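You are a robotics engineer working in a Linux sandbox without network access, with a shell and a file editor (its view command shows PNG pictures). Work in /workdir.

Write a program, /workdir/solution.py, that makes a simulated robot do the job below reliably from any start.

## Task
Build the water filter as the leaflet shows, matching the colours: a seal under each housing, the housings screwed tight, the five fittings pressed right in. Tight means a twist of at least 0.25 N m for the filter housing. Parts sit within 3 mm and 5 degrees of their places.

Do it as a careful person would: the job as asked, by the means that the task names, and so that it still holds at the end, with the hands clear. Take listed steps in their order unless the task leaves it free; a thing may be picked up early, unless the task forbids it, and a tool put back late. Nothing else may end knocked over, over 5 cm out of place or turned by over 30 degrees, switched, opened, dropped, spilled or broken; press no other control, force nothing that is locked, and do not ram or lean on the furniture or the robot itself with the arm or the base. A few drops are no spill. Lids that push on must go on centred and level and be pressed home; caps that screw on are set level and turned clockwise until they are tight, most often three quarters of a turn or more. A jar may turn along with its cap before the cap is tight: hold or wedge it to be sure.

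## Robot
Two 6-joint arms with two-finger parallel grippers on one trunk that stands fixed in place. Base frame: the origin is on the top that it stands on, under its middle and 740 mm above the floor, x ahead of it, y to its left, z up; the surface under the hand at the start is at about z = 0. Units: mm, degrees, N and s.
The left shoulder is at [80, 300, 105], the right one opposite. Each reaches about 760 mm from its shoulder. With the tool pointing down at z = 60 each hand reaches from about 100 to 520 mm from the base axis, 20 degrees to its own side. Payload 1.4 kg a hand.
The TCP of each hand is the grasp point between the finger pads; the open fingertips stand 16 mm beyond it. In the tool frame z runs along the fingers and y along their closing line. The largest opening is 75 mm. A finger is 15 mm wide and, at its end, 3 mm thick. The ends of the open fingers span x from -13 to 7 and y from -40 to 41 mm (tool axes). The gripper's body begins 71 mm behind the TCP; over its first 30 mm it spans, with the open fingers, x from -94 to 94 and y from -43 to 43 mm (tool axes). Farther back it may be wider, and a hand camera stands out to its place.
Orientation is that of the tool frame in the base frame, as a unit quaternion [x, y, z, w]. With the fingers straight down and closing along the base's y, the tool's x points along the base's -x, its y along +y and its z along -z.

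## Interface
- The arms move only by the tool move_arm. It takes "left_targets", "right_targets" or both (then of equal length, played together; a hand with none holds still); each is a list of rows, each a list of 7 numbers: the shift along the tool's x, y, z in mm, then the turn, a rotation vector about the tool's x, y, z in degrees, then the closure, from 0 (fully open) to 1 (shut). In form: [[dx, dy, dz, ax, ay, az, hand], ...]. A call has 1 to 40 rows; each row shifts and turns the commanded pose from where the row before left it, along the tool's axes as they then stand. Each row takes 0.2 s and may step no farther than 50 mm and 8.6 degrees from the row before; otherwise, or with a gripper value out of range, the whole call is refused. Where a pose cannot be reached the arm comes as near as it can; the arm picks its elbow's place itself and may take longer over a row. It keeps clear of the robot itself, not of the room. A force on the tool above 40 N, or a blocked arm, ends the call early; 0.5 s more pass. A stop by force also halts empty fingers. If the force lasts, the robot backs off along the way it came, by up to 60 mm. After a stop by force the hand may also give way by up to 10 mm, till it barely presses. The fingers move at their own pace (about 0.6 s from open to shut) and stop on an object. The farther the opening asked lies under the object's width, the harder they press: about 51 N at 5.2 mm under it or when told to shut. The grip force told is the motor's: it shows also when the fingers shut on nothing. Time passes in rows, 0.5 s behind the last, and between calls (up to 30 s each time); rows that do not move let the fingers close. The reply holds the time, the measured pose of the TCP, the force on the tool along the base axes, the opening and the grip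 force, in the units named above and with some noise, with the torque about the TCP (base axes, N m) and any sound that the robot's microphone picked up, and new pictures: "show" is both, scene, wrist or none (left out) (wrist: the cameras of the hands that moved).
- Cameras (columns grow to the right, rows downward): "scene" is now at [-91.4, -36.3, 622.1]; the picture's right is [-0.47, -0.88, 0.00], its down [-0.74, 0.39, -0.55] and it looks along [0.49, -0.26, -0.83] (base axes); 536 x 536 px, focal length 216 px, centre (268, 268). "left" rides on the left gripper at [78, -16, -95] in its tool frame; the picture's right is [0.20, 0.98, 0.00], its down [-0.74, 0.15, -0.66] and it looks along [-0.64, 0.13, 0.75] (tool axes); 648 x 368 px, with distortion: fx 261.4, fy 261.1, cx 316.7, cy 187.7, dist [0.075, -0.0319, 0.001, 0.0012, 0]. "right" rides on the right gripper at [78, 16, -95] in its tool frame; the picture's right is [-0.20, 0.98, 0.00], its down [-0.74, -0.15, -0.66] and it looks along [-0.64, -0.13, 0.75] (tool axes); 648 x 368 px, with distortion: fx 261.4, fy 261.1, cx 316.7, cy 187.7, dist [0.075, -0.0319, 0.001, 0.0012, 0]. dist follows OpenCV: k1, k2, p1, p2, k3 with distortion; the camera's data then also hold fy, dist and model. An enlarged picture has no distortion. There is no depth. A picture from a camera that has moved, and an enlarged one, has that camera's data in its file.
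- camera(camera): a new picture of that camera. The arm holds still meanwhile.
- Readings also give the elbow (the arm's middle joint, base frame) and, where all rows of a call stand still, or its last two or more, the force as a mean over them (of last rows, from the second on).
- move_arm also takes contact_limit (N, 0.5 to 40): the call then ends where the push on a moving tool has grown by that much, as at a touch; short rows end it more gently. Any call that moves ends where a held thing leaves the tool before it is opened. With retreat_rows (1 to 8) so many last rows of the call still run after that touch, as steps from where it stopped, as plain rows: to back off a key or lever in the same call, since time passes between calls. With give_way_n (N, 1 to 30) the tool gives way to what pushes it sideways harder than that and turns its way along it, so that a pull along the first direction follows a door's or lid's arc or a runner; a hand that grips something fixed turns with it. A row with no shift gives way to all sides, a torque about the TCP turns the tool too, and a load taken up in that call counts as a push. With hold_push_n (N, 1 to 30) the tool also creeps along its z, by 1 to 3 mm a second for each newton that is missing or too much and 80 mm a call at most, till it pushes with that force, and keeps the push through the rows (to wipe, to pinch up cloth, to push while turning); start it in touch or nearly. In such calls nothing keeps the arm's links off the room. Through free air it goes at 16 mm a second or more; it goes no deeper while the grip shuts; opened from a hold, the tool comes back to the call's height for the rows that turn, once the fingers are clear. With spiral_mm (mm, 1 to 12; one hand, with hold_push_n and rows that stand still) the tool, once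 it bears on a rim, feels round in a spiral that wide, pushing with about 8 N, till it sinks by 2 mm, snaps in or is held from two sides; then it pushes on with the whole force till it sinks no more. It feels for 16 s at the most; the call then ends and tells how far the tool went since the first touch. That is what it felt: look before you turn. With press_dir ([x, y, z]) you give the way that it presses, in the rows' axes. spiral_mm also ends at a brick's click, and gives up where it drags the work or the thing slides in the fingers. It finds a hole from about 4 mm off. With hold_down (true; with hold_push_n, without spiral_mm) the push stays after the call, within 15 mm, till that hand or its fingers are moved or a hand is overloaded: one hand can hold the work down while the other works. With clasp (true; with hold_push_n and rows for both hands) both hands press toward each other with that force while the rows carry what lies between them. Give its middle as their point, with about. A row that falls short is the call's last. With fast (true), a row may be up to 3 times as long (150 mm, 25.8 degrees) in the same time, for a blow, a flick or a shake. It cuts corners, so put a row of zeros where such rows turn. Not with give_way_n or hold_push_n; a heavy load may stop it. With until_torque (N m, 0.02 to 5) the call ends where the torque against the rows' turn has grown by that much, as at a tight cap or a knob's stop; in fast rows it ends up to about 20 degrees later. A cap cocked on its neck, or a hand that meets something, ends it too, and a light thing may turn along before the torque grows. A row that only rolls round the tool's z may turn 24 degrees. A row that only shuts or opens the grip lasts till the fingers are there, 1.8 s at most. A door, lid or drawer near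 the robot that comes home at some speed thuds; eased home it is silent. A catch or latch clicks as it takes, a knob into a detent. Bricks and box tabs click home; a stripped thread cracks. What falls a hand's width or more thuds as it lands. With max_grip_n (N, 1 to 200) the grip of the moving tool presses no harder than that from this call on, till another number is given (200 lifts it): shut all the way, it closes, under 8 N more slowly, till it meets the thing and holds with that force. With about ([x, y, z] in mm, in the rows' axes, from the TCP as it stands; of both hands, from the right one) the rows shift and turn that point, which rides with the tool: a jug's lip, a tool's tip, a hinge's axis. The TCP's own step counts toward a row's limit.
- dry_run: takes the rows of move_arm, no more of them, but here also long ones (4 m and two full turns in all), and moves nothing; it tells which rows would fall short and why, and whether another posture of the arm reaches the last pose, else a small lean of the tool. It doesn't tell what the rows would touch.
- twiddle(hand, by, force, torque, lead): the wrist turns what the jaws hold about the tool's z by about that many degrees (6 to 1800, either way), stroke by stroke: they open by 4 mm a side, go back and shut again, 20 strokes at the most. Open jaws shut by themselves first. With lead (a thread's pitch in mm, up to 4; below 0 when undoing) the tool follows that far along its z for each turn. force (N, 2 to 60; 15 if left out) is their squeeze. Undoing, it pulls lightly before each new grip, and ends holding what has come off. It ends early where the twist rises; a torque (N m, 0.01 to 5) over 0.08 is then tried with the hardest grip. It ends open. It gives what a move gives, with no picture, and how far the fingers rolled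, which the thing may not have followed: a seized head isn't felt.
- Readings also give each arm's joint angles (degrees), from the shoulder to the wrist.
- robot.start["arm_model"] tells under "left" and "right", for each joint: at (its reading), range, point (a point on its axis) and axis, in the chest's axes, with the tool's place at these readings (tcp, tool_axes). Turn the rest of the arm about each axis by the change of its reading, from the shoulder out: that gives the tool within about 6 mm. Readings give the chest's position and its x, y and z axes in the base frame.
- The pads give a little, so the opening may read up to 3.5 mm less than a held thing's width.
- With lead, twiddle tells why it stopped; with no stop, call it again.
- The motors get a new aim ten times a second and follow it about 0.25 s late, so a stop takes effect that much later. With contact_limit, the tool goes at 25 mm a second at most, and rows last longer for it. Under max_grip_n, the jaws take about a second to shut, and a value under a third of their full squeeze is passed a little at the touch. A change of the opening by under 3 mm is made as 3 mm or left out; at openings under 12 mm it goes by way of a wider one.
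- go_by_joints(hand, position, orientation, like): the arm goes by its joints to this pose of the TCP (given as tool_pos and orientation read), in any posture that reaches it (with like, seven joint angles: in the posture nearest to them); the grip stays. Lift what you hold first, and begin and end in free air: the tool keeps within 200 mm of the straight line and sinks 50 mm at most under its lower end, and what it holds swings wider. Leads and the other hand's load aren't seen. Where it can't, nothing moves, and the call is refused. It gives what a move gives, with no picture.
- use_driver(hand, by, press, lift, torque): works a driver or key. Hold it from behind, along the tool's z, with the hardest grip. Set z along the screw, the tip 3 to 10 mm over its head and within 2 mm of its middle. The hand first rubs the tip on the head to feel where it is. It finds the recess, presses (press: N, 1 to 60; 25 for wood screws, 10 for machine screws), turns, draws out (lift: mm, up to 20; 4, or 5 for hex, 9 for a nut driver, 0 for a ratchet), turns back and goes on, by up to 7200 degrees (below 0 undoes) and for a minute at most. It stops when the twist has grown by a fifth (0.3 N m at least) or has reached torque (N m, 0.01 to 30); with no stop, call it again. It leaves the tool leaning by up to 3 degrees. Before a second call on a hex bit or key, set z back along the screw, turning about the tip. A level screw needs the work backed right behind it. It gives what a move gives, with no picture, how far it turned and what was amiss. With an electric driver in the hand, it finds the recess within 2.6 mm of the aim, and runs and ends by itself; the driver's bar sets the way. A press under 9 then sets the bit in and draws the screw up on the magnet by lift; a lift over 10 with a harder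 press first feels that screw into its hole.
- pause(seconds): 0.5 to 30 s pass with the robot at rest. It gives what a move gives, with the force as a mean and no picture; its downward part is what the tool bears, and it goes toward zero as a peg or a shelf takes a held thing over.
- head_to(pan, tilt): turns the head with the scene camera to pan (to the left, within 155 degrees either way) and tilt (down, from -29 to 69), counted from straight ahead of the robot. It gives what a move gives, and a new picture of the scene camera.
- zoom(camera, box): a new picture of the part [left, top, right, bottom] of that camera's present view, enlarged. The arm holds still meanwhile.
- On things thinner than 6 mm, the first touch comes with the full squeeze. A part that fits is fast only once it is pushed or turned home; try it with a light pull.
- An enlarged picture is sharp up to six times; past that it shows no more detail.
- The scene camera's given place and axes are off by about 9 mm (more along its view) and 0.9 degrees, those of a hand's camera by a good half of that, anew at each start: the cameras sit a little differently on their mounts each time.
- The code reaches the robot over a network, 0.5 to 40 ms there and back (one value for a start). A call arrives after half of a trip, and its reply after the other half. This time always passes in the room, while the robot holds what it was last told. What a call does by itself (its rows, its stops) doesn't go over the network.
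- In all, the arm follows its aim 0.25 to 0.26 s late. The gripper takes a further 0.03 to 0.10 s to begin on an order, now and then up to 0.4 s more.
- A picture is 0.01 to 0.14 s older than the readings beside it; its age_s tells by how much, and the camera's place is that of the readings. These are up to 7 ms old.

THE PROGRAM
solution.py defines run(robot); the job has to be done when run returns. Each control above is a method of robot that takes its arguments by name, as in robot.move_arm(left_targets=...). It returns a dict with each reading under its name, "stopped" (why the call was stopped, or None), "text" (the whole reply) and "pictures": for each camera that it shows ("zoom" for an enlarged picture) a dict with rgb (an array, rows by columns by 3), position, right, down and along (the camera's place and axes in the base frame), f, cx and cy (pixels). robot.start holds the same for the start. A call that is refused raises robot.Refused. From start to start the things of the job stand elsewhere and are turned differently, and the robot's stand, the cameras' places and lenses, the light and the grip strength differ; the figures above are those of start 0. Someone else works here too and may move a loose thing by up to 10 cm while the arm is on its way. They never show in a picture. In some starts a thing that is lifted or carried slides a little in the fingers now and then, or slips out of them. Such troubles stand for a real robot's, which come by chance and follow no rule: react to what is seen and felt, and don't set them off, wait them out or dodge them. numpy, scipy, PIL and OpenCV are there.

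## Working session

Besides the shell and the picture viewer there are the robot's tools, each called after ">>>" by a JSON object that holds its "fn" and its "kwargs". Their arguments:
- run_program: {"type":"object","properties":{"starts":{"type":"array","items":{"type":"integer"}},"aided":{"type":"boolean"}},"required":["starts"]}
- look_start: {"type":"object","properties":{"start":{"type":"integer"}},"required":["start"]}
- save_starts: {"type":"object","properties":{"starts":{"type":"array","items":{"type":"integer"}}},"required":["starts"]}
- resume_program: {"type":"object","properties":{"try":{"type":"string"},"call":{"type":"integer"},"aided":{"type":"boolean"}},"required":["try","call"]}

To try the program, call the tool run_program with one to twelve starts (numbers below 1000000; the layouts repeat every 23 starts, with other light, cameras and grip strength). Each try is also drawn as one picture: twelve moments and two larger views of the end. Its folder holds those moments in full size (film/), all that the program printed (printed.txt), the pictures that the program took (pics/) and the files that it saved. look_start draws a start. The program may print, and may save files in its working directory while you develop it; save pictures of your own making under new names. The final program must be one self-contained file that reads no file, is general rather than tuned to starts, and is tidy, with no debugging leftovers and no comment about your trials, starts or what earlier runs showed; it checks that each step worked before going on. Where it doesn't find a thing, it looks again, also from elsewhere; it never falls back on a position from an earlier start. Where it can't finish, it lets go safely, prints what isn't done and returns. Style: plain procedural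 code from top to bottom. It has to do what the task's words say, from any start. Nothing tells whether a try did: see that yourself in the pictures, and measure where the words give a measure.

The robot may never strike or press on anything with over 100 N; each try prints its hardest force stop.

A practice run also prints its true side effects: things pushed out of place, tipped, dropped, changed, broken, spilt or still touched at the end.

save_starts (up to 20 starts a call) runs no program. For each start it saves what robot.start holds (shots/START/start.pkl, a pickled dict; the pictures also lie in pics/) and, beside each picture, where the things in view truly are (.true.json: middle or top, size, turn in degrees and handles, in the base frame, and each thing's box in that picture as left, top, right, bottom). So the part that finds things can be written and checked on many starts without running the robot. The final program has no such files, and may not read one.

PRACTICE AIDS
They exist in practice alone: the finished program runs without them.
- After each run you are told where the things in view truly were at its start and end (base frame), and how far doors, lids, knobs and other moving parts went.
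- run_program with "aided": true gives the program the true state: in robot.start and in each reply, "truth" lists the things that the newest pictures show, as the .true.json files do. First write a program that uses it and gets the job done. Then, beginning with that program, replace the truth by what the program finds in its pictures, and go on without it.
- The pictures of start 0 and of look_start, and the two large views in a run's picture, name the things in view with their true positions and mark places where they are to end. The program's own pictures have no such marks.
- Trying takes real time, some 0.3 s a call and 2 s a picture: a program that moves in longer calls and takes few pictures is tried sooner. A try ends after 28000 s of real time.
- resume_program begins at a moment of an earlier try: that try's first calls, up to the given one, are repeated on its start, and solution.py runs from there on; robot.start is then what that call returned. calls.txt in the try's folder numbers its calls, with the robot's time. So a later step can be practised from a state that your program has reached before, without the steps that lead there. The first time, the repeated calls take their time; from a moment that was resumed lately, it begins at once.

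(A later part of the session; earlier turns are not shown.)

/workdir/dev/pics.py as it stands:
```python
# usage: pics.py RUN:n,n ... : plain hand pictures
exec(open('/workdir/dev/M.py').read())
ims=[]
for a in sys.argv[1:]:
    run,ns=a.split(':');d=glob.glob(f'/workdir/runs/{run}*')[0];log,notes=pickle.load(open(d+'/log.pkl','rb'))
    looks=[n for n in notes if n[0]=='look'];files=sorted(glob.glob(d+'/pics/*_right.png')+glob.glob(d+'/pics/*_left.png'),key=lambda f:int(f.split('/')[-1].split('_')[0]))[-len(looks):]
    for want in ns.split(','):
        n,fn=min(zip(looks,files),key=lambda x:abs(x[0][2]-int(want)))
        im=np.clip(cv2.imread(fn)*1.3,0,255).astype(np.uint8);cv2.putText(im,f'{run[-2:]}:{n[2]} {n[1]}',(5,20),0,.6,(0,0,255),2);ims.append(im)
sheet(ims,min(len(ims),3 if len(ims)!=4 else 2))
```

```bash
cd /workdir; cut -c1-200 runs/067_start130/trace.txt | awk '/prepared/{f=1} f' | head -150
```

```text
== 61 prepared cpu 44 t 159
PLAN 62 seal -0.0 right [ 423.8 -212.2   18.2]   [-0.  0. -1.] [ 0. 26. 18.] [  0   0 -28]
  seen 66 seal 0.89 1.00 [ 421.5 -210.7   18.1] [-2.3  1.5 -0.1] [ 0. -0.  1.] 0.2
  at 68 [ 0.6 -0.3  0.6] [3.5 1.2 0.5]
  grip 70 5.2 4.7 [-0.1  1.9  2.9] [-0.3  0.3  5.6]
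  held 72 0.63 [ 0.3 -0.  -0.1] 2.2 5.2
SEAT 72 seal 0.5 60
== 72 held seal cpu 45 t 189
  held 74 0.62 [ 0.9  0.1 -0.3] 0.6 5.2
  off 74 base 0.79 [ 0.1  0.8 -0.7] [-0.7 -0.3 34.3] [0.3 0.2] [2.  0.9 1.1]
  held 76 0.64 [-0.5  0.1  0.4] 0.9 5.2
  off 76 base 0.77 [-0.   0.9 -0.7] [-0.4  0.5 23.9] [-0.8  0.2] [ 1.6  1.1 -0.1]
  held 80 0.73 [-0.3  0.   0.6] 0.3 5.2
  off 80 base 0.77 [ 0.1  0.9 -0.6] [ 0.3  1.1 15. ] [-0.4  0.1] [ 1.9 -0.8  5.5]
  measured 83 0.74 base 0.84 [ 0.3 -1.2  1.6 -0.  -0.1 60.7] True
== 83 mounted seal cpu 47 t 206
== 83 done seal cpu 47 t 206
PLAN 84 seal -0.0 right [434.3 -38.   18.5]   [-0.  0. -1.] [  0. -26.  18.] [  0   0 -28]
  seen 86 seal 0.81 1.00 [433.8 -38.2  18. ] [-0.5 -0.1 -0.5] [ 0. -0.  1.] -0.7
  at 88 [-0.8 -0.2 -0.3] [0.9 0.  1.3]
  grip 90 4.8 4.7 [-1.  -1.8  3.3] [-3.1 -0.7  5. ]
  held 92 0.56 [ 2.   0.3 -0.2] 2.3 4.8
SEAT 92 seal 0.7 45
== 92 held seal cpu 49 t 225
  held 94 0.61 [-0.7  0.1 -0.4] 0.5 4.8
  off 94 base 0.80 [ 0.9  0.7 -0.9] [ 0.1  0.5 33.6] [-0.2 -0.3] [ 0.5 -0.2  0.6]
  held 96 0.64 [ 0.8  1.1 -0.2] 1.1 4.8
  off 96 base 0.81 [ 0.6  0.7 -0.9] [ 0.5  1.7 24. ] [0.9 0.2] [-0.3  0.2  2. ]
  held 99 0.61 [1.3 0.1 0.4] 4.3 4.5
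  off 99 base 0.78 [ 0.7  0.8 -0.9] [ 0.2  2.2 15.4] [ 0.8 -4.3] [1.3 0.9 5.9]
  MISS 100 next [ 0.  -0.3  0. ] [0.1 0.8 0. ]
  held 102 0.56 [-0.4 -0.5 -0.3] 3.0 4.5
  off 102 base 0.81 [-0.2 -0.1 -0.5] [-0.5 -0.8 21.3] [ 0.8 -2.8] [ 0.5  0.9 -1.2]
  held 105 0.56 [-3.7 -2.1  6.7] 3.4 4.0
  off 105 base 0.82 [ 1.3  0.7 -1.3] [-3.1 -5.4 15.7] [1.5 2.6] [2.  2.3 8.9]
STOP 106  [-1.3  0.1  0.3] [30.3 19.9  2.8 68.5 -5.4 80. ] [-0.3 -1.2  0.9 -1.3  1.1 -0.3]
Setback: the right arm was stopped in row 5 (right hand): the held thing left the tool
   at 106 ['insert', 'drive', 'send']
  held 107 0.26 [-4.5 -8.1 -0.9] 14.2 0.0
  measured 110 0.23 base 0.77 [ 0.2 -0.8 14.8 -0.2  0.  40.2] True
  measured 114 0.22 base 0.84 [ 0.  -0.  14.  -0.1  0.1 41.3] True
  measured 116 0.19 base 0.75 [ 0.4 -0.1 12.6 -0.1 -0.  42.3] True
  measured 118 0.19 base 0.76 [  3.9   3.3  10.9 -19.    7.3  88.2] True
  seen 119 seal 0.65 0.86 [ 325.6 -131.    35.3] [ -3.9  -9.8 -12. ] [-0.1 -0.   1. ] -0.3
Setback: the seal does not sit right
   at 119 ['complete', 'mount', 'unseat']
PLAN 120 seal 3.2 right [ 325.6 -131.    35.7]   [-0.  0. -1.] [ 0. 26. 18.] [  0   0 -28]
  seen 122 seal 0.81 0.98 [ 323.2 -131.6   44.4] [-2.4 -0.6  8.7] [-0.1 -0.4  0.9] 1.7
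  at 124 [-0.1  0.2  0.1] [ 1.1 -0.6  0.7]
STOP 126  [1.3 0.1 1.7] [15.9  3.8 32.  41.6 17.5 22.2] [ 0.3  0.6  1.  -0.8 -0.8 -0.3]
Setback: the right arm was stopped in row 1 (right hand): the held thing left the tool
   at 126 ['complete', 'mount', 'bring', 'fetch', 'pick', 'grip', 'send']
PLAN 130 seal 2.9 right [ 323.2 -131.6   42.7]   [-0.  0. -1.] [  0. -26.  18.] [  0   0 -28]
  seen 133 seal 0.84 0.96 [ 328.2 -131.5   45.9] [5.  0.1 3.2] [ 0.  -0.4  0.9] 2.3
  at 135 [-1.1  0.3  0.5] [ 0.7 -1.   1.2]
  grip 137 0.0 4.7 [1.7 0.6 1.6] [-0.5  0.3  2.1]
Setback: the fingers missed the seal
   at 139 ['complete', 'mount', 'bring', 'fetch', 'pick']
PLAN 140 seal 4.7 right [ 328.2 -131.5   43.6]   [-0.  0. -1.] [  0. -26.  18.] [  0   0 -28]
  seen 142 seal 0.84 0.96 [ 328.3 -123.7   43.8] [0.2 7.8 0.2] [ 0.  -0.4  0.9] 0.3
  at 145 [-0.1  0.  -3.6] [ 0.1 -2.1  7.8]
  grip 147 0.2 4.7 [-1.5 -5.7 -2.9] [ 2.9 -2.8  8.8]
Setback: the fingers missed the seal
   at 149 ['complete', 'mount', 'bring', 'fetch', 'pick']
PLAN 151 seal 7.6 right [ 328.3 -123.7   43.5]   [-0.  0. -1.] [ 0. 26. 18.] [  0   0 -28]
  seen 153 seal 0.73 0.91 [ 328.1 -117.9   33. ] [ -0.3   5.8 -10.5] [ 0. -0.  1.] -1.6
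PLAN 154 seal 21.5 left [ 328.1 -117.9   34.6]   [-0.3  0.  -0.9] [  1.5 -26.   20.1] [  0   0 -28]
  seen 159 seal 0.77 0.90 [ 326.6 -116.4   32.6] [-1.5  1.5 -2. ] [-0. -0.  1.] -1.4
PLAN 160 seal 32.3 left [ 326.6 -116.4   34. ]   [-0.3  0.  -0.9] [  1.5 -26.   20.1] [  0   0 -28]
  seen 162 seal 0.77 0.87 [ 327.8 -116.1   33. ] [ 1.2  0.4 -1. ] [0. 0. 1.] -1.5
  at 165 [-1.6 -0.1 -1.7] [ 0.2 -0.4  1.4]
  grip 167 12.0 4.7 [ 1.2 -2.7  5.4] [-1.9  2.5  0.6]
Setback: the fingers missed the seal
   at 169 ['complete', 'mount', 'bring', 'fetch', 'pick']
PLAN 171 seal 26.8 left [ 327.8 -116.1   34.4]   [-0.3  0.  -0.9] [ 1.5 26.  20.1] [  0   0 -28]
  seen 173 seal 0.74 0.84 [ 326.4 -117.7   33.6] [-1.4 -1.6 -0.9] [-0. -0.  1.] -0.7
PLAN 174 seal 30.3 right [ 326.4 -117.7   34.3]   [-0.2  0.  -1. ] [  0.6 -26.   19.1] [  0   0 -28]
  seen 177 seal 0.82 0.90 [ 328.1 -115.9   33.2] [ 1.7  1.7 -1.1] [0. 0. 1.] -0.9
PLAN 178 seal 32.3 left [ 328.1 -115.9   34.1]   [-0.3  0.  -0.9] [ 1.5 26.  20.1] [  0   0 -28]
  seen 181 seal 0.76 0.87 [ 326.2 -117.6   32.7] [-1.9 -1.7 -1.4] [-0. -0.  1.] -1.4
  at 184 [  1.7   0.7 -13.9] [-1.1 -3.   8.8]
Something is in the way to the seal
  grip 184 18.0 4.7 [  1.7   0.7 -13.9] [-1.1 -3.   8.8]
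Setback: the fingers missed the seal
   at 186 ['complete', 'mount', 'bring', 'fetch', 'pick']
PLAN 188 seal 32.6 right [ 326.2 -117.6   34.2]   [-0.2  0.  -1. ] [  0.6 -26.   19.1] [  0   0 -28]
  seen 191 seal 0.80 0.90 [ 328.3 -115.9   33. ] [ 2.1  1.8 -1.1] [0. 0. 1.] -0.9
PLAN 192 seal 37.4 right [ 328.3 -115.9   33.9]   [-0.2  0.  -1. ] [ 0.6 26.  19.1] [  0   0 -28]
  seen 194 seal 0.82 0.90 [ 326.7 -117.2   33.4] [-1.5 -1.3 -0.5] [-0. -0.  1.] -0.4
  at 197 [-0.5  1.2 -0.2] [ 0.3 -0.2  1.9]
  grip 199 11.2 4.7 [1.7 2.7 4.4] [1.9 1.4 6.2]
  held 201 0.36 [ 9.7 -1.2 20.7] 6.2 0.0
  seen 202 seal 0.82 0.91 [ 326.9 -118.1   33.2] [ 0.2 -0.9 -0.5] [-0. -0.  1.] -0.9
Setback: the seal did not come along
   at 202 ['complete', 'mount', 'bring', 'fetch', 'pick']
PLAN 205 seal 34.2 left [ 326.9 -118.1   34.1]   [-0.3  0.  -0.9] [  1.5 -26.   20.1] [  0   0 -28]
  seen 208 seal 0.80 0.92 [ 326.9 -116.5   33. ] [-0.   1.6 -1.1] [-0.  0.  1.] -1.4
  at 212 [ -0.7  -0.1 -12.2] [0.8 0.5 8.6]
Something is in the way to the seal
  grip 212 18.0 4.7 [ -0.7  -0.1 -12.2] [0.8 0.5 8.6]
Setback: the fingers missed the seal
   at 214 ['complete', 'mount', 'bring', 'fetch', 'pick']
PLAN 216 seal 30.0 right [ 326.9 -116.5   34.4]   [-0.2  0.  -1. ] [ 0.6 26.  19.1] [  0   0 -28]
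  seen 220 seal 0.82 0.92 [ 327.6 -117.1   33.2] [ 0.7 -0.6 -1.2] [-0. -0.  1.] -0.8
PLAN 221 seal 36.4 right [ 327.6 -117.1   34. ]   [-0.2  0.  -1. ] [  0.6 -26.   19.1] [  0   0 -28]
  seen 223 seal 0.81 0.90 [ 328.2 -115.1   33.4] [ 0.6  2.  -0.6] [-0.  0.  1.] -0.3
  at 226 [  1.1   1.3 -11.2] [ 1.5  2.9 10.4]
Something is in the way to the seal
  grip 226 18.0 4.7 [  1.1   1.3 -11.2] [ 1.5  2.9 10.4]
Setback: the fingers missed the seal
   at 228 ['complete', 'mount', 'bring', 'fetch', 'pick']
PLAN 230 seal 47.0 right [ 328.2 -115.1   33.7]   [-0.2  0.  -1. ] [ 0.6 26.  19.1] [  0   0 -28]
  seen 232 seal 0.85 0.91 [ 327.6 -117.4   33.5] [-0.6 -2.2 -0.2] [ 0. -0.  1.] -0.3
  at 234 [-0.9  0.4 -0.5] [ 0.8 -0.5  1.1]
  grip 236 11.2 4.7 [1.9 3.  4.7] [ 0.1 -0.2  4.7]
  held 238 0.12 [ 6.4 -0.1 20.6] 13.1 0.0
  seen 239 seal 0.82 0.91 [ 327.3 -119.4   32.9] [-0.3 -2.  -1. ] [ 0. -0.  1.] -1.2
Setback: the seal did not come along
   at 239 ['complete', 'mount', 'bring', 'fetch', 'pick']
PLAN 242 seal 39.2 left [ 327.3 -119.4   34.1]   [-0.3  0.  -0.9] [ 1.5 26.  20.1] [  0   0 -28]
  seen 245 seal 0.76 0.87 [ 327.9 -117.6   33.4] [ 0.6  1.9 -0.6] [0. 0. 1.] -0.9
  at 248 [ -1.1   0.2 -11.9] [ 2.5 -0.3  9. ]
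Something is in the way to the seal
  grip 248 17.8 4.7 [ -1.1   0.2 -11.9] [ 2.5 -0.3  9. ]
Setback: the fingers missed the seal
   at 250 ['complete', 'mount', 'bring', 'fetch', 'pick']
PLAN 252 seal 35.3 right [ 327.9 -117.6   34.4]   [-0.2  0.  -1. ] [  0.6 -26.   19.1] [  0   0 -28]
  seen 256 seal 0.78 0.84 [ 328.2 -119.    33.6] [ 0.3 -1.4 -0.7] [ 0. -0.  1.] -0.2
PLAN 257 seal 45.7 left [ 328.2 -119.    33.9]   [-0.3  0.  -0.9] [  1.5 -26.   20.1] [  0   0 -28]
  seen 260 seal 0.77 0.85 [ 326.1 -118.2   33.4] [-2.1  0.7 -0.5] [-0. -0.  1.] -0.8
  at 262 [-1.7 -0.4 -1. ] [-0.9 -1.2  1.1]
  grip 264 11.5 4.7 [-0.4 -3.8  5.3] [-0.1 -2.5  4.5]
  held 266 0.38 [ 5.6 -1.3 21.3] 2.9 0.0
  seen 267 seal 0.77 0.89 [ 326.6 -118.9   33.5] [ 0.5 -0.7 -0.7] [-0.1 -0.   1. ] -1.1
Setback: the seal did not come along
   at 267 ['complete', 'mount', 'bring', 'fetch', 'pick']
PLAN 270 seal 31.6 right [ 326.6 -118.9   34.6]   [-0.2  0.  -1. ] [ 0.6 26.  19.1] [  0   0 -28]
  seen 273 seal 0.81 0.90 [ 328.4 -119.    33.4] [ 1.8 -0.1 -1.1] [ 0. -0.  1.] -0.6
PLAN 274 seal 43.9 right [ 328.4 -119.    34. ]   [-0.2  0.  -1. ] [  0.6 -26.   19.1] [  0   0 -28]
  seen 276 seal 0.83 0.94 [ 327.4 -117.5   32.8] [-1.1  1.5 -1.2] [-0.  0.  1.] -1.0
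  at 279 [-1.   0.4 -1. ] [ 0.3 -0.2  0.8]
  grip 281 11.2 4.7 [ 1.1 -2.8  3.3] [1.4 0.8 3.4]
  held 283 0.41 [12.8  2.3 22.3] 5.0 0.0
  seen 284 seal 0.80 0.94 [ 325.9 -116.4   32.8] [-1.4  1.1 -1. ] [-0.  0.  1.] -1.4
Setback: the seal did not come along
   at 284 ['complete', 'mount', 'bring', 'fetch', 'pick']
PLAN 287 seal 41.6 right [ 325.9 -116.4   34.2]   [-0.2  0.  -1. ] [ 0.6 26.  19.1] [  0   0 -28]
  seen 290 seal 0.85 0.92 [ 328.  -119.2   33.3] [ 2.1 -2.8 -0.8] [ 0. -0.  1.] -0.3
PLAN 291 seal 54.0 right [ 328.  -119.2   33.6]   [-0.2  0.  -1. ] [ 0.6 26.  19.1] [  0   0 -28]
  seen 293 seal 0.82 0.89 [ 327.8 -117.    33.4] [-0.2  2.2 -0.2] [-0.  0.  1.] -0.4
```

```bash
cd /workdir && cut -c1-180 runs/067_start125/trace.txt | grep -n "BASE MOVED\|Setback\|^==\|PLAN\|STOP\|PRESS\|STROKE" | head -120
```

```text
44:== 58 prepared cpu 38 t 152
45:PLAN 59 seal -0.0 right [ 442.4 -332.5   18.4]   [-0.  0. -1.] [  0. -26.  18.] [  0   0 -28]
51:== 70 held seal cpu 40 t 182
52:STOP 71  [ 2.2 -0.6  2. ] [-11.3   4.6  21.8  61.   -0.3 -52.9] [-1.   1.5  2.4 -3.7  1.5 -1.5]
53:Setback: the right arm was stopped in row 15 (right hand): the held thing left the tool
56:Setback: the seal has slipped out
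64:PLAN 96 seal -0.0 right [ 439.9 -419.7   18.3]   [-0.  0. -1.] [  0. -26.  18.] [  0   0 -28]
70:== 106 held seal cpu 101 t 319
78:== 116 mounted seal cpu 103 t 334
79:== 116 done seal cpu 103 t 334
80:PLAN 117 seal -0.0 right [ 445.5 -245.5   18.5]   [-0.  0. -1.] [  0. -26.  18.] [  0   0 -28]
86:== 125 held seal cpu 105 t 352
94:== 135 mounted seal cpu 106 t 366
95:== 135 done seal cpu 106 t 366
98:PLAN 138 seal -0.0 right [ 421.3 -418.4   15.3]   [-0.  0. -1.] [  0. -26.  18.] [  0   0 -28]
104:== 147 held seal cpu 117 t 397
112:== 158 mounted seal cpu 118 t 414
113:== 158 done seal cpu 118 t 414
114:PLAN 159 orange 0.0 right [ 314.4 -136.5   47.3]   [-0.2  0.  -1. ] [ 8.7  0.  49.2] [  0   0 -78]
120:== 168 held orange cpu 120 t 433
128:== 179 mounted orange cpu 122 t 452
129:== 179 done orange cpu 122 t 452
130:PLAN 180 yellow 0.8 right [ 125.1 -209.1   47.5]   [-0.2  0.  -1. ] [14.2  0.  80.8] [  0   0 -43]
136:== 188 held yellow cpu 124 t 471
144:== 199 mounted yellow cpu 126 t 489
145:== 199 done yellow cpu 126 t 489
146:PLAN 200 black 0.3 right [ 186.2 -269.    47.6]   [-0.2  0.  -1. ] [ 8.7  0.  49.2] [  0   0 -78]
152:== 207 held black cpu 127 t 506
160:== 219 mounted black cpu 130 t 528
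161:== 219 done black cpu 130 t 528
165:PLAN 225 housing 6.2 right [119.7 -76.2  28.4]   [ 0.9  0.  -0.5] [-77.9   0.   45. ] [  0   0 -58]
176:PLAN 243 housing 0.4 right [ 155.1 -106.7   53. ]   [-0.3  0.  -0.9] [23.9  0.  65.8] [  0   0 -68]
183:== 250 held housing cpu 150 t 627
191:  BASE MOVED 267 0.69 [ 4.4  2.5  0.6 -0.   0.1  0.1]
193:== 267 mounted housing cpu 154 t 664
194:STROKE 267 6.8 right [-0.  0. -1.] [ 0.  0. 97.] [-250. -480.]
256:== 357 done housing cpu 155 t 828
257:PLAN 358 housing 5.3 right [294.  -19.6  28.4] relay  [-1.  0.  0.] [70.  0. -0.] [  0   0 -53]
265:PLAN 374 housing 4.2 right [309.5 -85.6  28.4]   [ 0.9  0.  -0.3] [-84.6   0.   30.8] [  0   0 -58]
272:== 382 held housing cpu 164 t 883
280:== 397 mounted housing cpu 167 t 918
281:STROKE 397 6.8 right [-0.  0. -1.] [ 0.  0. 97.] [-350. -580.]
343:== 487 done housing cpu 168 t 1084
344:PLAN 488 housing 16.1 right [470.6 -22.9  28.2] relay  [-1.   0.   0.2] [49.2  0.  -8.7] [  0   0 -53]
355:PLAN 505 housing 13.0 right [425.8 -82.8  28.4]   [-0.9  0.  -0.5] [31.2  0.  18. ] [  0   0 -63]
361:== 512 held housing cpu 186 t 1144
371:Setback: the base is not to be seen
374:Setback: the housing has to be brought in anew
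378:== 533 held housing cpu 191 t 1203
385:Setback: something is in the way of the housing
388:Setback: the housing has to be brought in anew
395:PLAN 554 housing 5.7 right [ 286.8 -103.6   53. ]   [-0.3  0.  -0.9] [23.9  0.  65.8] [  0   0 -68]
402:== 564 held housing cpu 212 t 1292
406:Setback: the base is not to be seen
409:Setback: the housing has to be brought in anew
413:== 575 held housing cpu 218 t 1325
451:Setback: the housing does not go in
460:Setback: the housing does not sit right
462:PLAN 657 housing 7.3 right [ 492.7 -355.4   53. ]   [-0.3  0.  -0.9] [30.8  0.  84.6] [  0   0 -48]
466:PLAN 663 housing 38.5 right [ 498.4 -354.8   57. ] relay  [-0.9  0.   0.5] [ 31.2   0.  -18. ] [  0   0 -63]
476:PLAN 679 housing 22.7 right [ 418.  -109.8   28.4]   [-0.9  0.  -0.3] [47.   0.  17.1] [  0   0 -58]
483:== 688 held housing cpu 291 t 1600
490:Setback: something is in the way of the housing
493:Setback: the housing has to be brought in anew
497:== 702 held housing cpu 293 t 1635
505:Setback: something is in the way of the housing
508:Setback: the housing has to be brought in anew
514:PLAN 724 housing 26.0 right [305.6 -99.2  28.3]   [-0.8  0.  -0.6] [53.6  0.  45. ] [  0   0 -68]
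520:== 734 held housing cpu 325 t 1730
527:Setback: something is in the way of the housing
530:Setback: the housing has to be brought in anew
534:== 749 held housing cpu 330 t 1772
541:Setback: something is in the way of the housing
544:Setback: the housing has to be brought in anew
550:PLAN 770 housing 13.8 right [ 237.6 -115.5   53. ]   [-0.3  0.  -0.9] [30.8  0.  84.6] [  0   0 -48]
557:== 778 held housing cpu 352 t 1853
565:  BASE MOVED 794 0.50 [ 35.  -55.   -0.7  -0.5   0.3 -10.8]
570:Setback: the housing does not sit right
574:PLAN 802 housing 82.4 right [ 499.1 -444.9   28.4] relay odd [ 0.9  0.2 -0.3] [-45.6  -7.2  27.2] [  0   0 -40]
585:PLAN 818 housing 35.2 right [324.  -92.1  28.4]   [-0.8  0.  -0.6] [68.9  0.  57.9] [  0   0 -58]
591:== 829 held housing cpu 415 t 2011
592:STOP 830  [-1.4 -1.8 -1.6] [ -5.9 -43.1  28.6  54.6 -15.3  12.8] [-68.6 -48.9  -5.6  12.1  23.   99.6]
593:Setback: the right arm was stopped in row 4 (right hand): the held thing left the tool
596:Setback: the housing has slipped out
600:PLAN 841 housing 8.4 right [328.1 -98.2  28.4] relay  [ 0.9  0.  -0.3] [-65.8   0.   23.9] [  0   0 -58]
610:PLAN 856 housing 4.4 right [ 297.  -162.7   53. ]   [-0.3  0.  -0.9] [30.8  0.  84.6] [  0   0 -48]
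617:== 865 held housing cpu 435 t 2091
626:== 881 mounted housing cpu 440 t 2126
627:STROKE 881 7.0 right [-0.  0. -1.] [ 0.  0. 97.] [-260. -500.]
688:== 970 done housing cpu 442 t 2291
689:PLAN 971 bung 12.3 right [ 153.1 -504.    10. ] relay  [ 0.7  0.  -0.7] [-15.6   0.   28.1] [  0   0 -28]
696:  BASE MOVED 982 0.81 [ 5.1  1.6  0.3 -0.3 -0.6  0.1]
698:PLAN 987 bung 3.3 right [ 154.9 -525.3   16. ]   [ 0.3  0.  -0.9] [-8.6  0.  36. ] [  0   0 -28]
704:== 996 held bung cpu 482 t 2379
714:== 1010 mounted bung cpu 484 t 2406
715:== 1010 done bung cpu 484 t 2406
716:PLAN 1011 gauge 30.6 right [ 533.  -609.4   18.4] relay odd [-0.3 -0.6 -0.8] [ 1.2 16.3 31.5] [  0   0 -40]
718:PLAN 1017 gauge 36.7 right [ 541.4 -608.1   18.5] relay odd [-0.4 -0.5 -0.8] [-1.  13.7 33. ] [  0   0 -40]
720:PLAN 1022 gauge 37.1 right [ 542.2 -608.    18.5] relay odd [-0.4 -0.5 -0.8] [-0.5 14.7 32.7] [  0   0 -40]
722:PLAN 1025 gauge 42.2 right [ 542.3 -605.6   18.5] relay odd [-0.4 -0.4 -0.8] [ 2.3 12.  35.1] [  0   0 -40]
730:PLAN 1043 gauge 3.2 right [ 117.3 -550.8   18.5]   [ 0.5  0.  -0.9] [-16.    0.   30.7] [  0   0 -38]
736:== 1052 held gauge cpu 636 t 2635
738:  BASE MOVED 1055 0.65 [-3.  -2.9 -0.5  0.   0.  -0. ]
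748:== 1069 mounted gauge cpu 638 t 2676
749:== 1069 done gauge cpu 638 t 2676
750:PLAN 1070 elbow 45.5 right [ 365.4 -620.9    8.9] relay odd [ 0.7  0.3 -0.6] [-25.8  -1.8  33.1] [  0   0 -40]
756:PLAN 1090 elbow 46.9 right [ 367.5 -622.1    8.9] relay odd [ 0.7  0.3 -0.6] [-27.9  -1.1  34.1] [  0   0 -40]
758:  BASE MOVED 1094 0.77 [-1.4  4.5  0.2  0.  -0.   0.2]
760:PLAN 1095 elbow 50.3 right [ 372.7 -628.7    8.9] relay odd [-0.1  0.9 -0.5] [-27.6 -27.7  27. ] [  0   0 -40]
765:Setback: the fingers missed the elbow
767:PLAN 1105 elbow 56.1 right [ 372.  -629.7    8.9] relay odd [-0.1  0.9 -0.5] [-23.  -26.   28.5] [  0   0 -40]
772:Setback: the fingers missed the elbow
774:PLAN 1114 elbow 67.8 right [ 371.9 -630.     8.9] relay odd [-0.1  0.9 -0.4] [-12.7 -23.8  34.2] [  0   0 -40]
780:Setback: the fingers missed the elbow
782:PLAN 1128 elbow 61.4 right [ 369.6 -623.4    8.9] relay odd [ 0.7  0.3 -0.6] [-28.   -0.1  34.4] [  0   0 -40]
791:PLAN 1147 elbow 18.0 right [ 164.3 -519.4    8.9]   [ 0.7  0.  -0.7] [-21.9   7.6  34.4] [  0   0 -28]
797:== 1156 held elbow cpu 728 t 2916
799:  BASE MOVED 1159 0.65 [ 0.9 -4.5 -0.9 -0.1  0.  -0. ]
808:== 1171 mounted elbow cpu 731 t 2950
810:STROKE 1172 10.4 left [-0.6  0.  -0.8] [19.9 -7.6 33.7] [ 0.  39.4]
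```

```bash
cd /workdir && cut -c1-180 runs/067_start125/trace.txt | sed -n '344,462p'; python dev/pics.py 067_start125:514,516,519,522,535,566 >/dev/null; cp /tmp/a.png /tmp/b.png;  python dev/pics.py 067_start130:99,105,107,122,142,153 >/dev/null
```

```text
PLAN 488 housing 16.1 right [470.6 -22.9  28.2] relay  [-1.   0.   0.2] [49.2  0.  -8.7] [  0   0 -53]
  drift 490 [-0.1 -1.3  2.2 -1.5 -0.1  0.4]
  seen 493 housing 0.98 0.99 [469.1 -19.5  28.2] [-1.5  3.4 -0. ] [ 1.  -0.1 -0. ] -0.1
  at 495 [-1.1  0.1 -2.3] [-0.3  0.7  0.4]
  grip 496 55.1 56 [-0.9 -0.6 -0.1] [3.  2.3 3.6]
  held 498 0.71 [-1.6 -0.3  1.2] 0.9 55.1
  LAY 498 16.2 [388.9 -44.7  28.4] [ 0.7 -0.7  0. ]
  travel 499 7.3 [ 3.6  3.1 -0.5]
  held 500 0.72 [ 0. -0. -0.] 0.1 55.1
  seen 504 housing 0.94 0.99 [425.8 -82.8  28. ] [ 1.5  1.5 -0.4] [ 0.7 -0.7 -0. ] -0.4
  ends 504 0.30 mouth [425.8 -82.8  28.4]
PLAN 505 housing 13.0 right [425.8 -82.8  28.4]   [-0.9  0.  -0.5] [31.2  0.  18. ] [  0   0 -63]
  seen 507 housing 0.86 0.96 [424.5 -82.9  26.6] [-1.4 -0.1 -1.8] [ 0.7 -0.7 -0. ] -1.8
  at 509 [-1.3  0.4  0.3] [0.5 0.5 2.2]
  grip 510 54.3 56 [-0.4  0.2  2.2] [-3.  -1.6  1.2]
  held 512 0.79 [ 0.6  0.1 -0.7] 1.1 54.3
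SEAT 512 housing 12.8 90
== 512 held housing cpu 186 t 1144
  travel 513 7.7 [-1.5  2.1  1.1]
  held 514 0.71 [-0.1  0.1  0. ] 0.1 54.3
  off 514 base 0.00 [0. 0. 0.] [ -2.   -0.9 100.6] [ 1.6 -0.1] [-1.5  2.1  1.1]
  held 519 0.72 [-0.   0.5 -0. ] 0.1 54.3
  off 519 base 0.61 [-0.5  1.2  0.6] [-0.3 -2.2 19.6] [0.5 0.4] [-0.3 -0.2  1.1]
  held 525 0.59 [ 0.2 -0.6  0.1] 0.9 54.3
  off 525 base 0.64 [-88.4 -72.9  -1.7] [87.5 73.4 11.4] [ 0.6 -0.5] [-5.3  1.5  9.5]
  MISS 527 next [4.5 1.  0. ] [4. 4. 0.]
  held 529 0.68 [ 0.1  0.3 -0.4] 3.9 54.3
Setback: the base is not to be seen
   at 529 ['insert', 'offset_from']
  held 530 0.68 [ 0.   0.2 -0.1] 0.1 54.3
Setback: the housing has to be brought in anew
   at 531 ['complete', 'mount', 'bring']
  held 532 0.73 [-0.3  0.   0.1] 0.5 54.3
SEAT 533 housing 15.9 105
== 533 held housing cpu 191 t 1203
  held 535 0.60 [ 0.1 -0.   0.1] 0.3 54.3
  off 535 base 0.00 [0. 0. 0.] [ -2.2   0.2 102.5] [ 1.1 -0.4] [-0.9 -0.6  0.5]
  held 540 0.43 [-0.4  0.7  1.9] 1.2 54.0
  off 540 base 0.00 [0. 0. 0.] [29.7 -0.3 62.3] [-8.1 -0.6] [-4.4 -3.5 11.1]
  held 543 0.55 [-0.  -0.4 -0.2] 0.5 54.3
  off 543 base 0.00 [0. 0. 0.] [36.1 -2.6 62. ] [-11.8   0. ] [-5.1 -1.7 15.6]
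Setback: something is in the way of the housing
   at 543 ['insert']
  held 544 0.56 [0.  0.2 0.2] 0.2 54.3
Setback: the housing has to be brought in anew
   at 545 ['complete', 'mount', 'bring']
  held 546 0.53 [ 0.1 -0.6 -0.3] 0.3 54.3
  LAY 547 17.7 [ 285.4 -101.8    0. ] [0. 0. 1.]
  travel 548 7.4 [-0.6 -1.1 -1.7]
  held 549 0.65 [0.1 0.9 0.3] 0.4 54.3
  seen 553 housing 0.75 0.94 [ 286.8 -103.6   54. ] [ 1.4 -1.8  1. ] [ 0. -0.  1.] 1.0
PLAN 554 housing 5.7 right [ 286.8 -103.6   53. ]   [-0.3  0.  -0.9] [23.9  0.  65.8] [  0   0 -68]
  seen 558 housing 0.88 0.95 [ 284.9 -103.7   53.3] [-1.9 -0.   0.3] [ 0. -0.  1.] 0.3
  ends 558 0.04 bottom [ 284.9 -103.7   53. ]
  at 561 [-0.1 -0.5  0.5] [ 0.3 -0.1  1. ]
  grip 562 54.7 56 [-0.  -0.3  0.9] [-0.2 -2.   0.9]
  held 564 0.68 [-0.3 -0.2  0.2] 0.9 54.7
SEAT 564 housing 4.3 45
== 564 held housing cpu 212 t 1292
  held 566 0.59 [-0.  -0.1  0.1] 0.1 54.7
  off 566 base 0.12 [0. 0. 0.] [  0.3  -0.9 104.7] [ 0.5 -0.2] [ 0.2 -0.5  0.1]
  held 571 0.29 [-0.2 -0.4  0.1] 0.5 54.7
Setback: the base is not to be seen
   at 571 ['insert', 'offset_from']
  held 572 0.29 [-0.   0.1 -0.1] 0.2 54.7
Setback: the housing has to be brought in anew
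   at 573 ['complete', 'mount', 'bring']
  held 574 0.57 [0.2 0.2 0. ] 0.5 54.7
SEAT 575 housing 4.8 105
== 575 held housing cpu 218 t 1325
  held 577 0.49 [-0.1  0.   0.1] 0.2 54.7
  off 577 base 0.12 [0. 0. 0.] [ -0.7  -1.2 105.3] [0.6 0.2] [0.9 0.9 0.8]
  held 582 0.42 [ 0.6  0.2 -0. ] 0.2 54.3
  off 582 base 0.12 [0. 0. 0.] [ 2.2 -1.5 24.1] [-0.4  0.3] [2.7 0.6 0.8]
  held 588 0.38 [ 0.1 -0.  -0.1] 0.1 54.3
  off 588 base 0.12 [0. 0. 0.] [ 8.6  0.1 13.6] [-2.  -0.2] [ 2.8 -1.7  8. ]
  MISS 589 next [0.3 0.  0. ] [3. 0. 0.]
  held 591 0.39 [-0.1  0.   0.1] 0.0 54.3
  off 591 base 0.08 [0. 0. 0.] [ 5.  -2.  20.2] [-1.3  0. ] [ 2.6 -0.6 -3.1]
  held 597 0.36 [0.  0.1 0. ] 0.0 54.3
  off 597 base 0.13 [0. 0. 0.] [ 9.2 -2.1 13.9] [-2.6  0.3] [2.9 0.1 8.3]
  MISS 598 next [0.7 0.  0. ] [ 4.  -0.7  0. ]
  held 600 0.41 [ 0.1 -0.1 -0.1] 0.1 54.3
  off 600 base 0.10 [0. 0. 0.] [ 4.5 -2.5 17.5] [-0.8  0.6] [ 4.1 -1.7 -3.8]
  held 606 0.40 [-0.1 -0.   0.1] 0.1 54.3
  off 606 base 0.07 [0. 0. 0.] [ 7.7 -0.1 13.7] [-2.1  0.3] [ 1.7 -2.6  8.8]
  MISS 607 next [ 1.  -0.3  0. ] [ 4.  -0.7  0. ]
  held 609 0.36 [ 0.1 -0.  -0. ] 0.1 54.3
  off 609 base 0.09 [0. 0. 0.] [ 2.9  0.2 20.7] [-0.5  0.2] [ 1.7  0.6 -2.9]
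  held 615 0.37 [-0.1  0.1  0.1] 0.1 54.3
  off 615 base 0.08 [0. 0. 0.] [ 7.8  0.3 13.4] [-2.3 -0.3] [5.1 1.1 7.3]
  MISS 616 next [1. 0. 0.] [ 4.  -0.5  0. ]
  held 618 0.38 [ 0.  -0.2  0. ] 0.1 54.3
  off 618 base 0.08 [0. 0. 0.] [ 3.4 -0.3 18.3] [-0.6 -0. ] [ 2.6  0.  -1.8]
  held 624 0.35 [ 0.   0.1 -0.1] 0.2 54.3
  off 624 base 0.08 [0. 0. 0.] [ 8.4 -0.6  7.9] [-1.5 -0.3] [3.3 0.3 5.8]
  MISS 625 next [ 1.  -0.7  0. ] [ 4.  -0.7  0. ]
  held 627 0.39 [-0.1 -0.1  0.1] 0.2 54.3
  off 627 base 0.09 [0. 0. 0.] [ 2.2 -2.3 18.3] [-0.4  0.5] [ 2.1 -1.2 -2.6]
  held 633 0.36 [-0.   0.1  0. ] 0.0 54.3
  off 633 base 0.08 [0. 0. 0.] [ 5.9  0.6 13.2] [-1.9 -0. ] [ 4.1 -2.9  8.9]
  MISS 634 next [1.4 0.3 0. ] [ 4.  -0.2  0. ]
  held 636 0.35 [ 0.1 -0.  -0.1] 0.2 54.3
  off 636 base 0.13 [0. 0. 0.] [ 2.2  1.5 19. ] [-0.5 -0.4] [-0.3 -0.8 -3. ]
  held 642 0.32 [ 0.1  0.3 -0.1] 0.1 54.3
  off 642 base 0.11 [0. 0. 0.] [7.7 2.3 8.8] [-1.8 -0.4] [ 3.5 -1.7  5.7]
  MISS 643 next [ 1.4 -0.7  0. ] [4.  0.5 0. ]
Setback: the housing does not go in
   at 643 ['insert']
  held 644 0.34 [-0.1 -0.3  0.1] 0.0 54.3
  measured 647 0.06 base 0.16 [  0.3  -0.2   5.8  -0.    0.1 119.6] True
  measured 649 0.07 base 0.54 [  0.1  -0.4  -0.7  -0.1   0.1 116.9] True
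  measured 651 0.04 base 0.09 [  0.    0.   12.9   0.    0.1 116.2] True
  measured 653 0.03 base 0.12 [  0.1   0.1  11.8  -0.1   0.  116.4] True
  seen 654 housing 0.43 0.98 [ 301.1 -272.    59.9] [-40.6  47.9 -35.4] [-0.  0.  1.] 6.9
  seen 656 housing 0.44 0.86 [ 492.7 -355.4   53.1] [150.9 -35.5 -42.2] [0. 0. 1.] 0.1
Setback: the housing does not sit right
   at 656 ['complete', 'mount', 'unseat']
PLAN 657 housing 7.3 right [ 492.7 -355.4   53. ]   [-0.3  0.  -0.9] [30.8  0.  84.6] [  0   0 -48]
```

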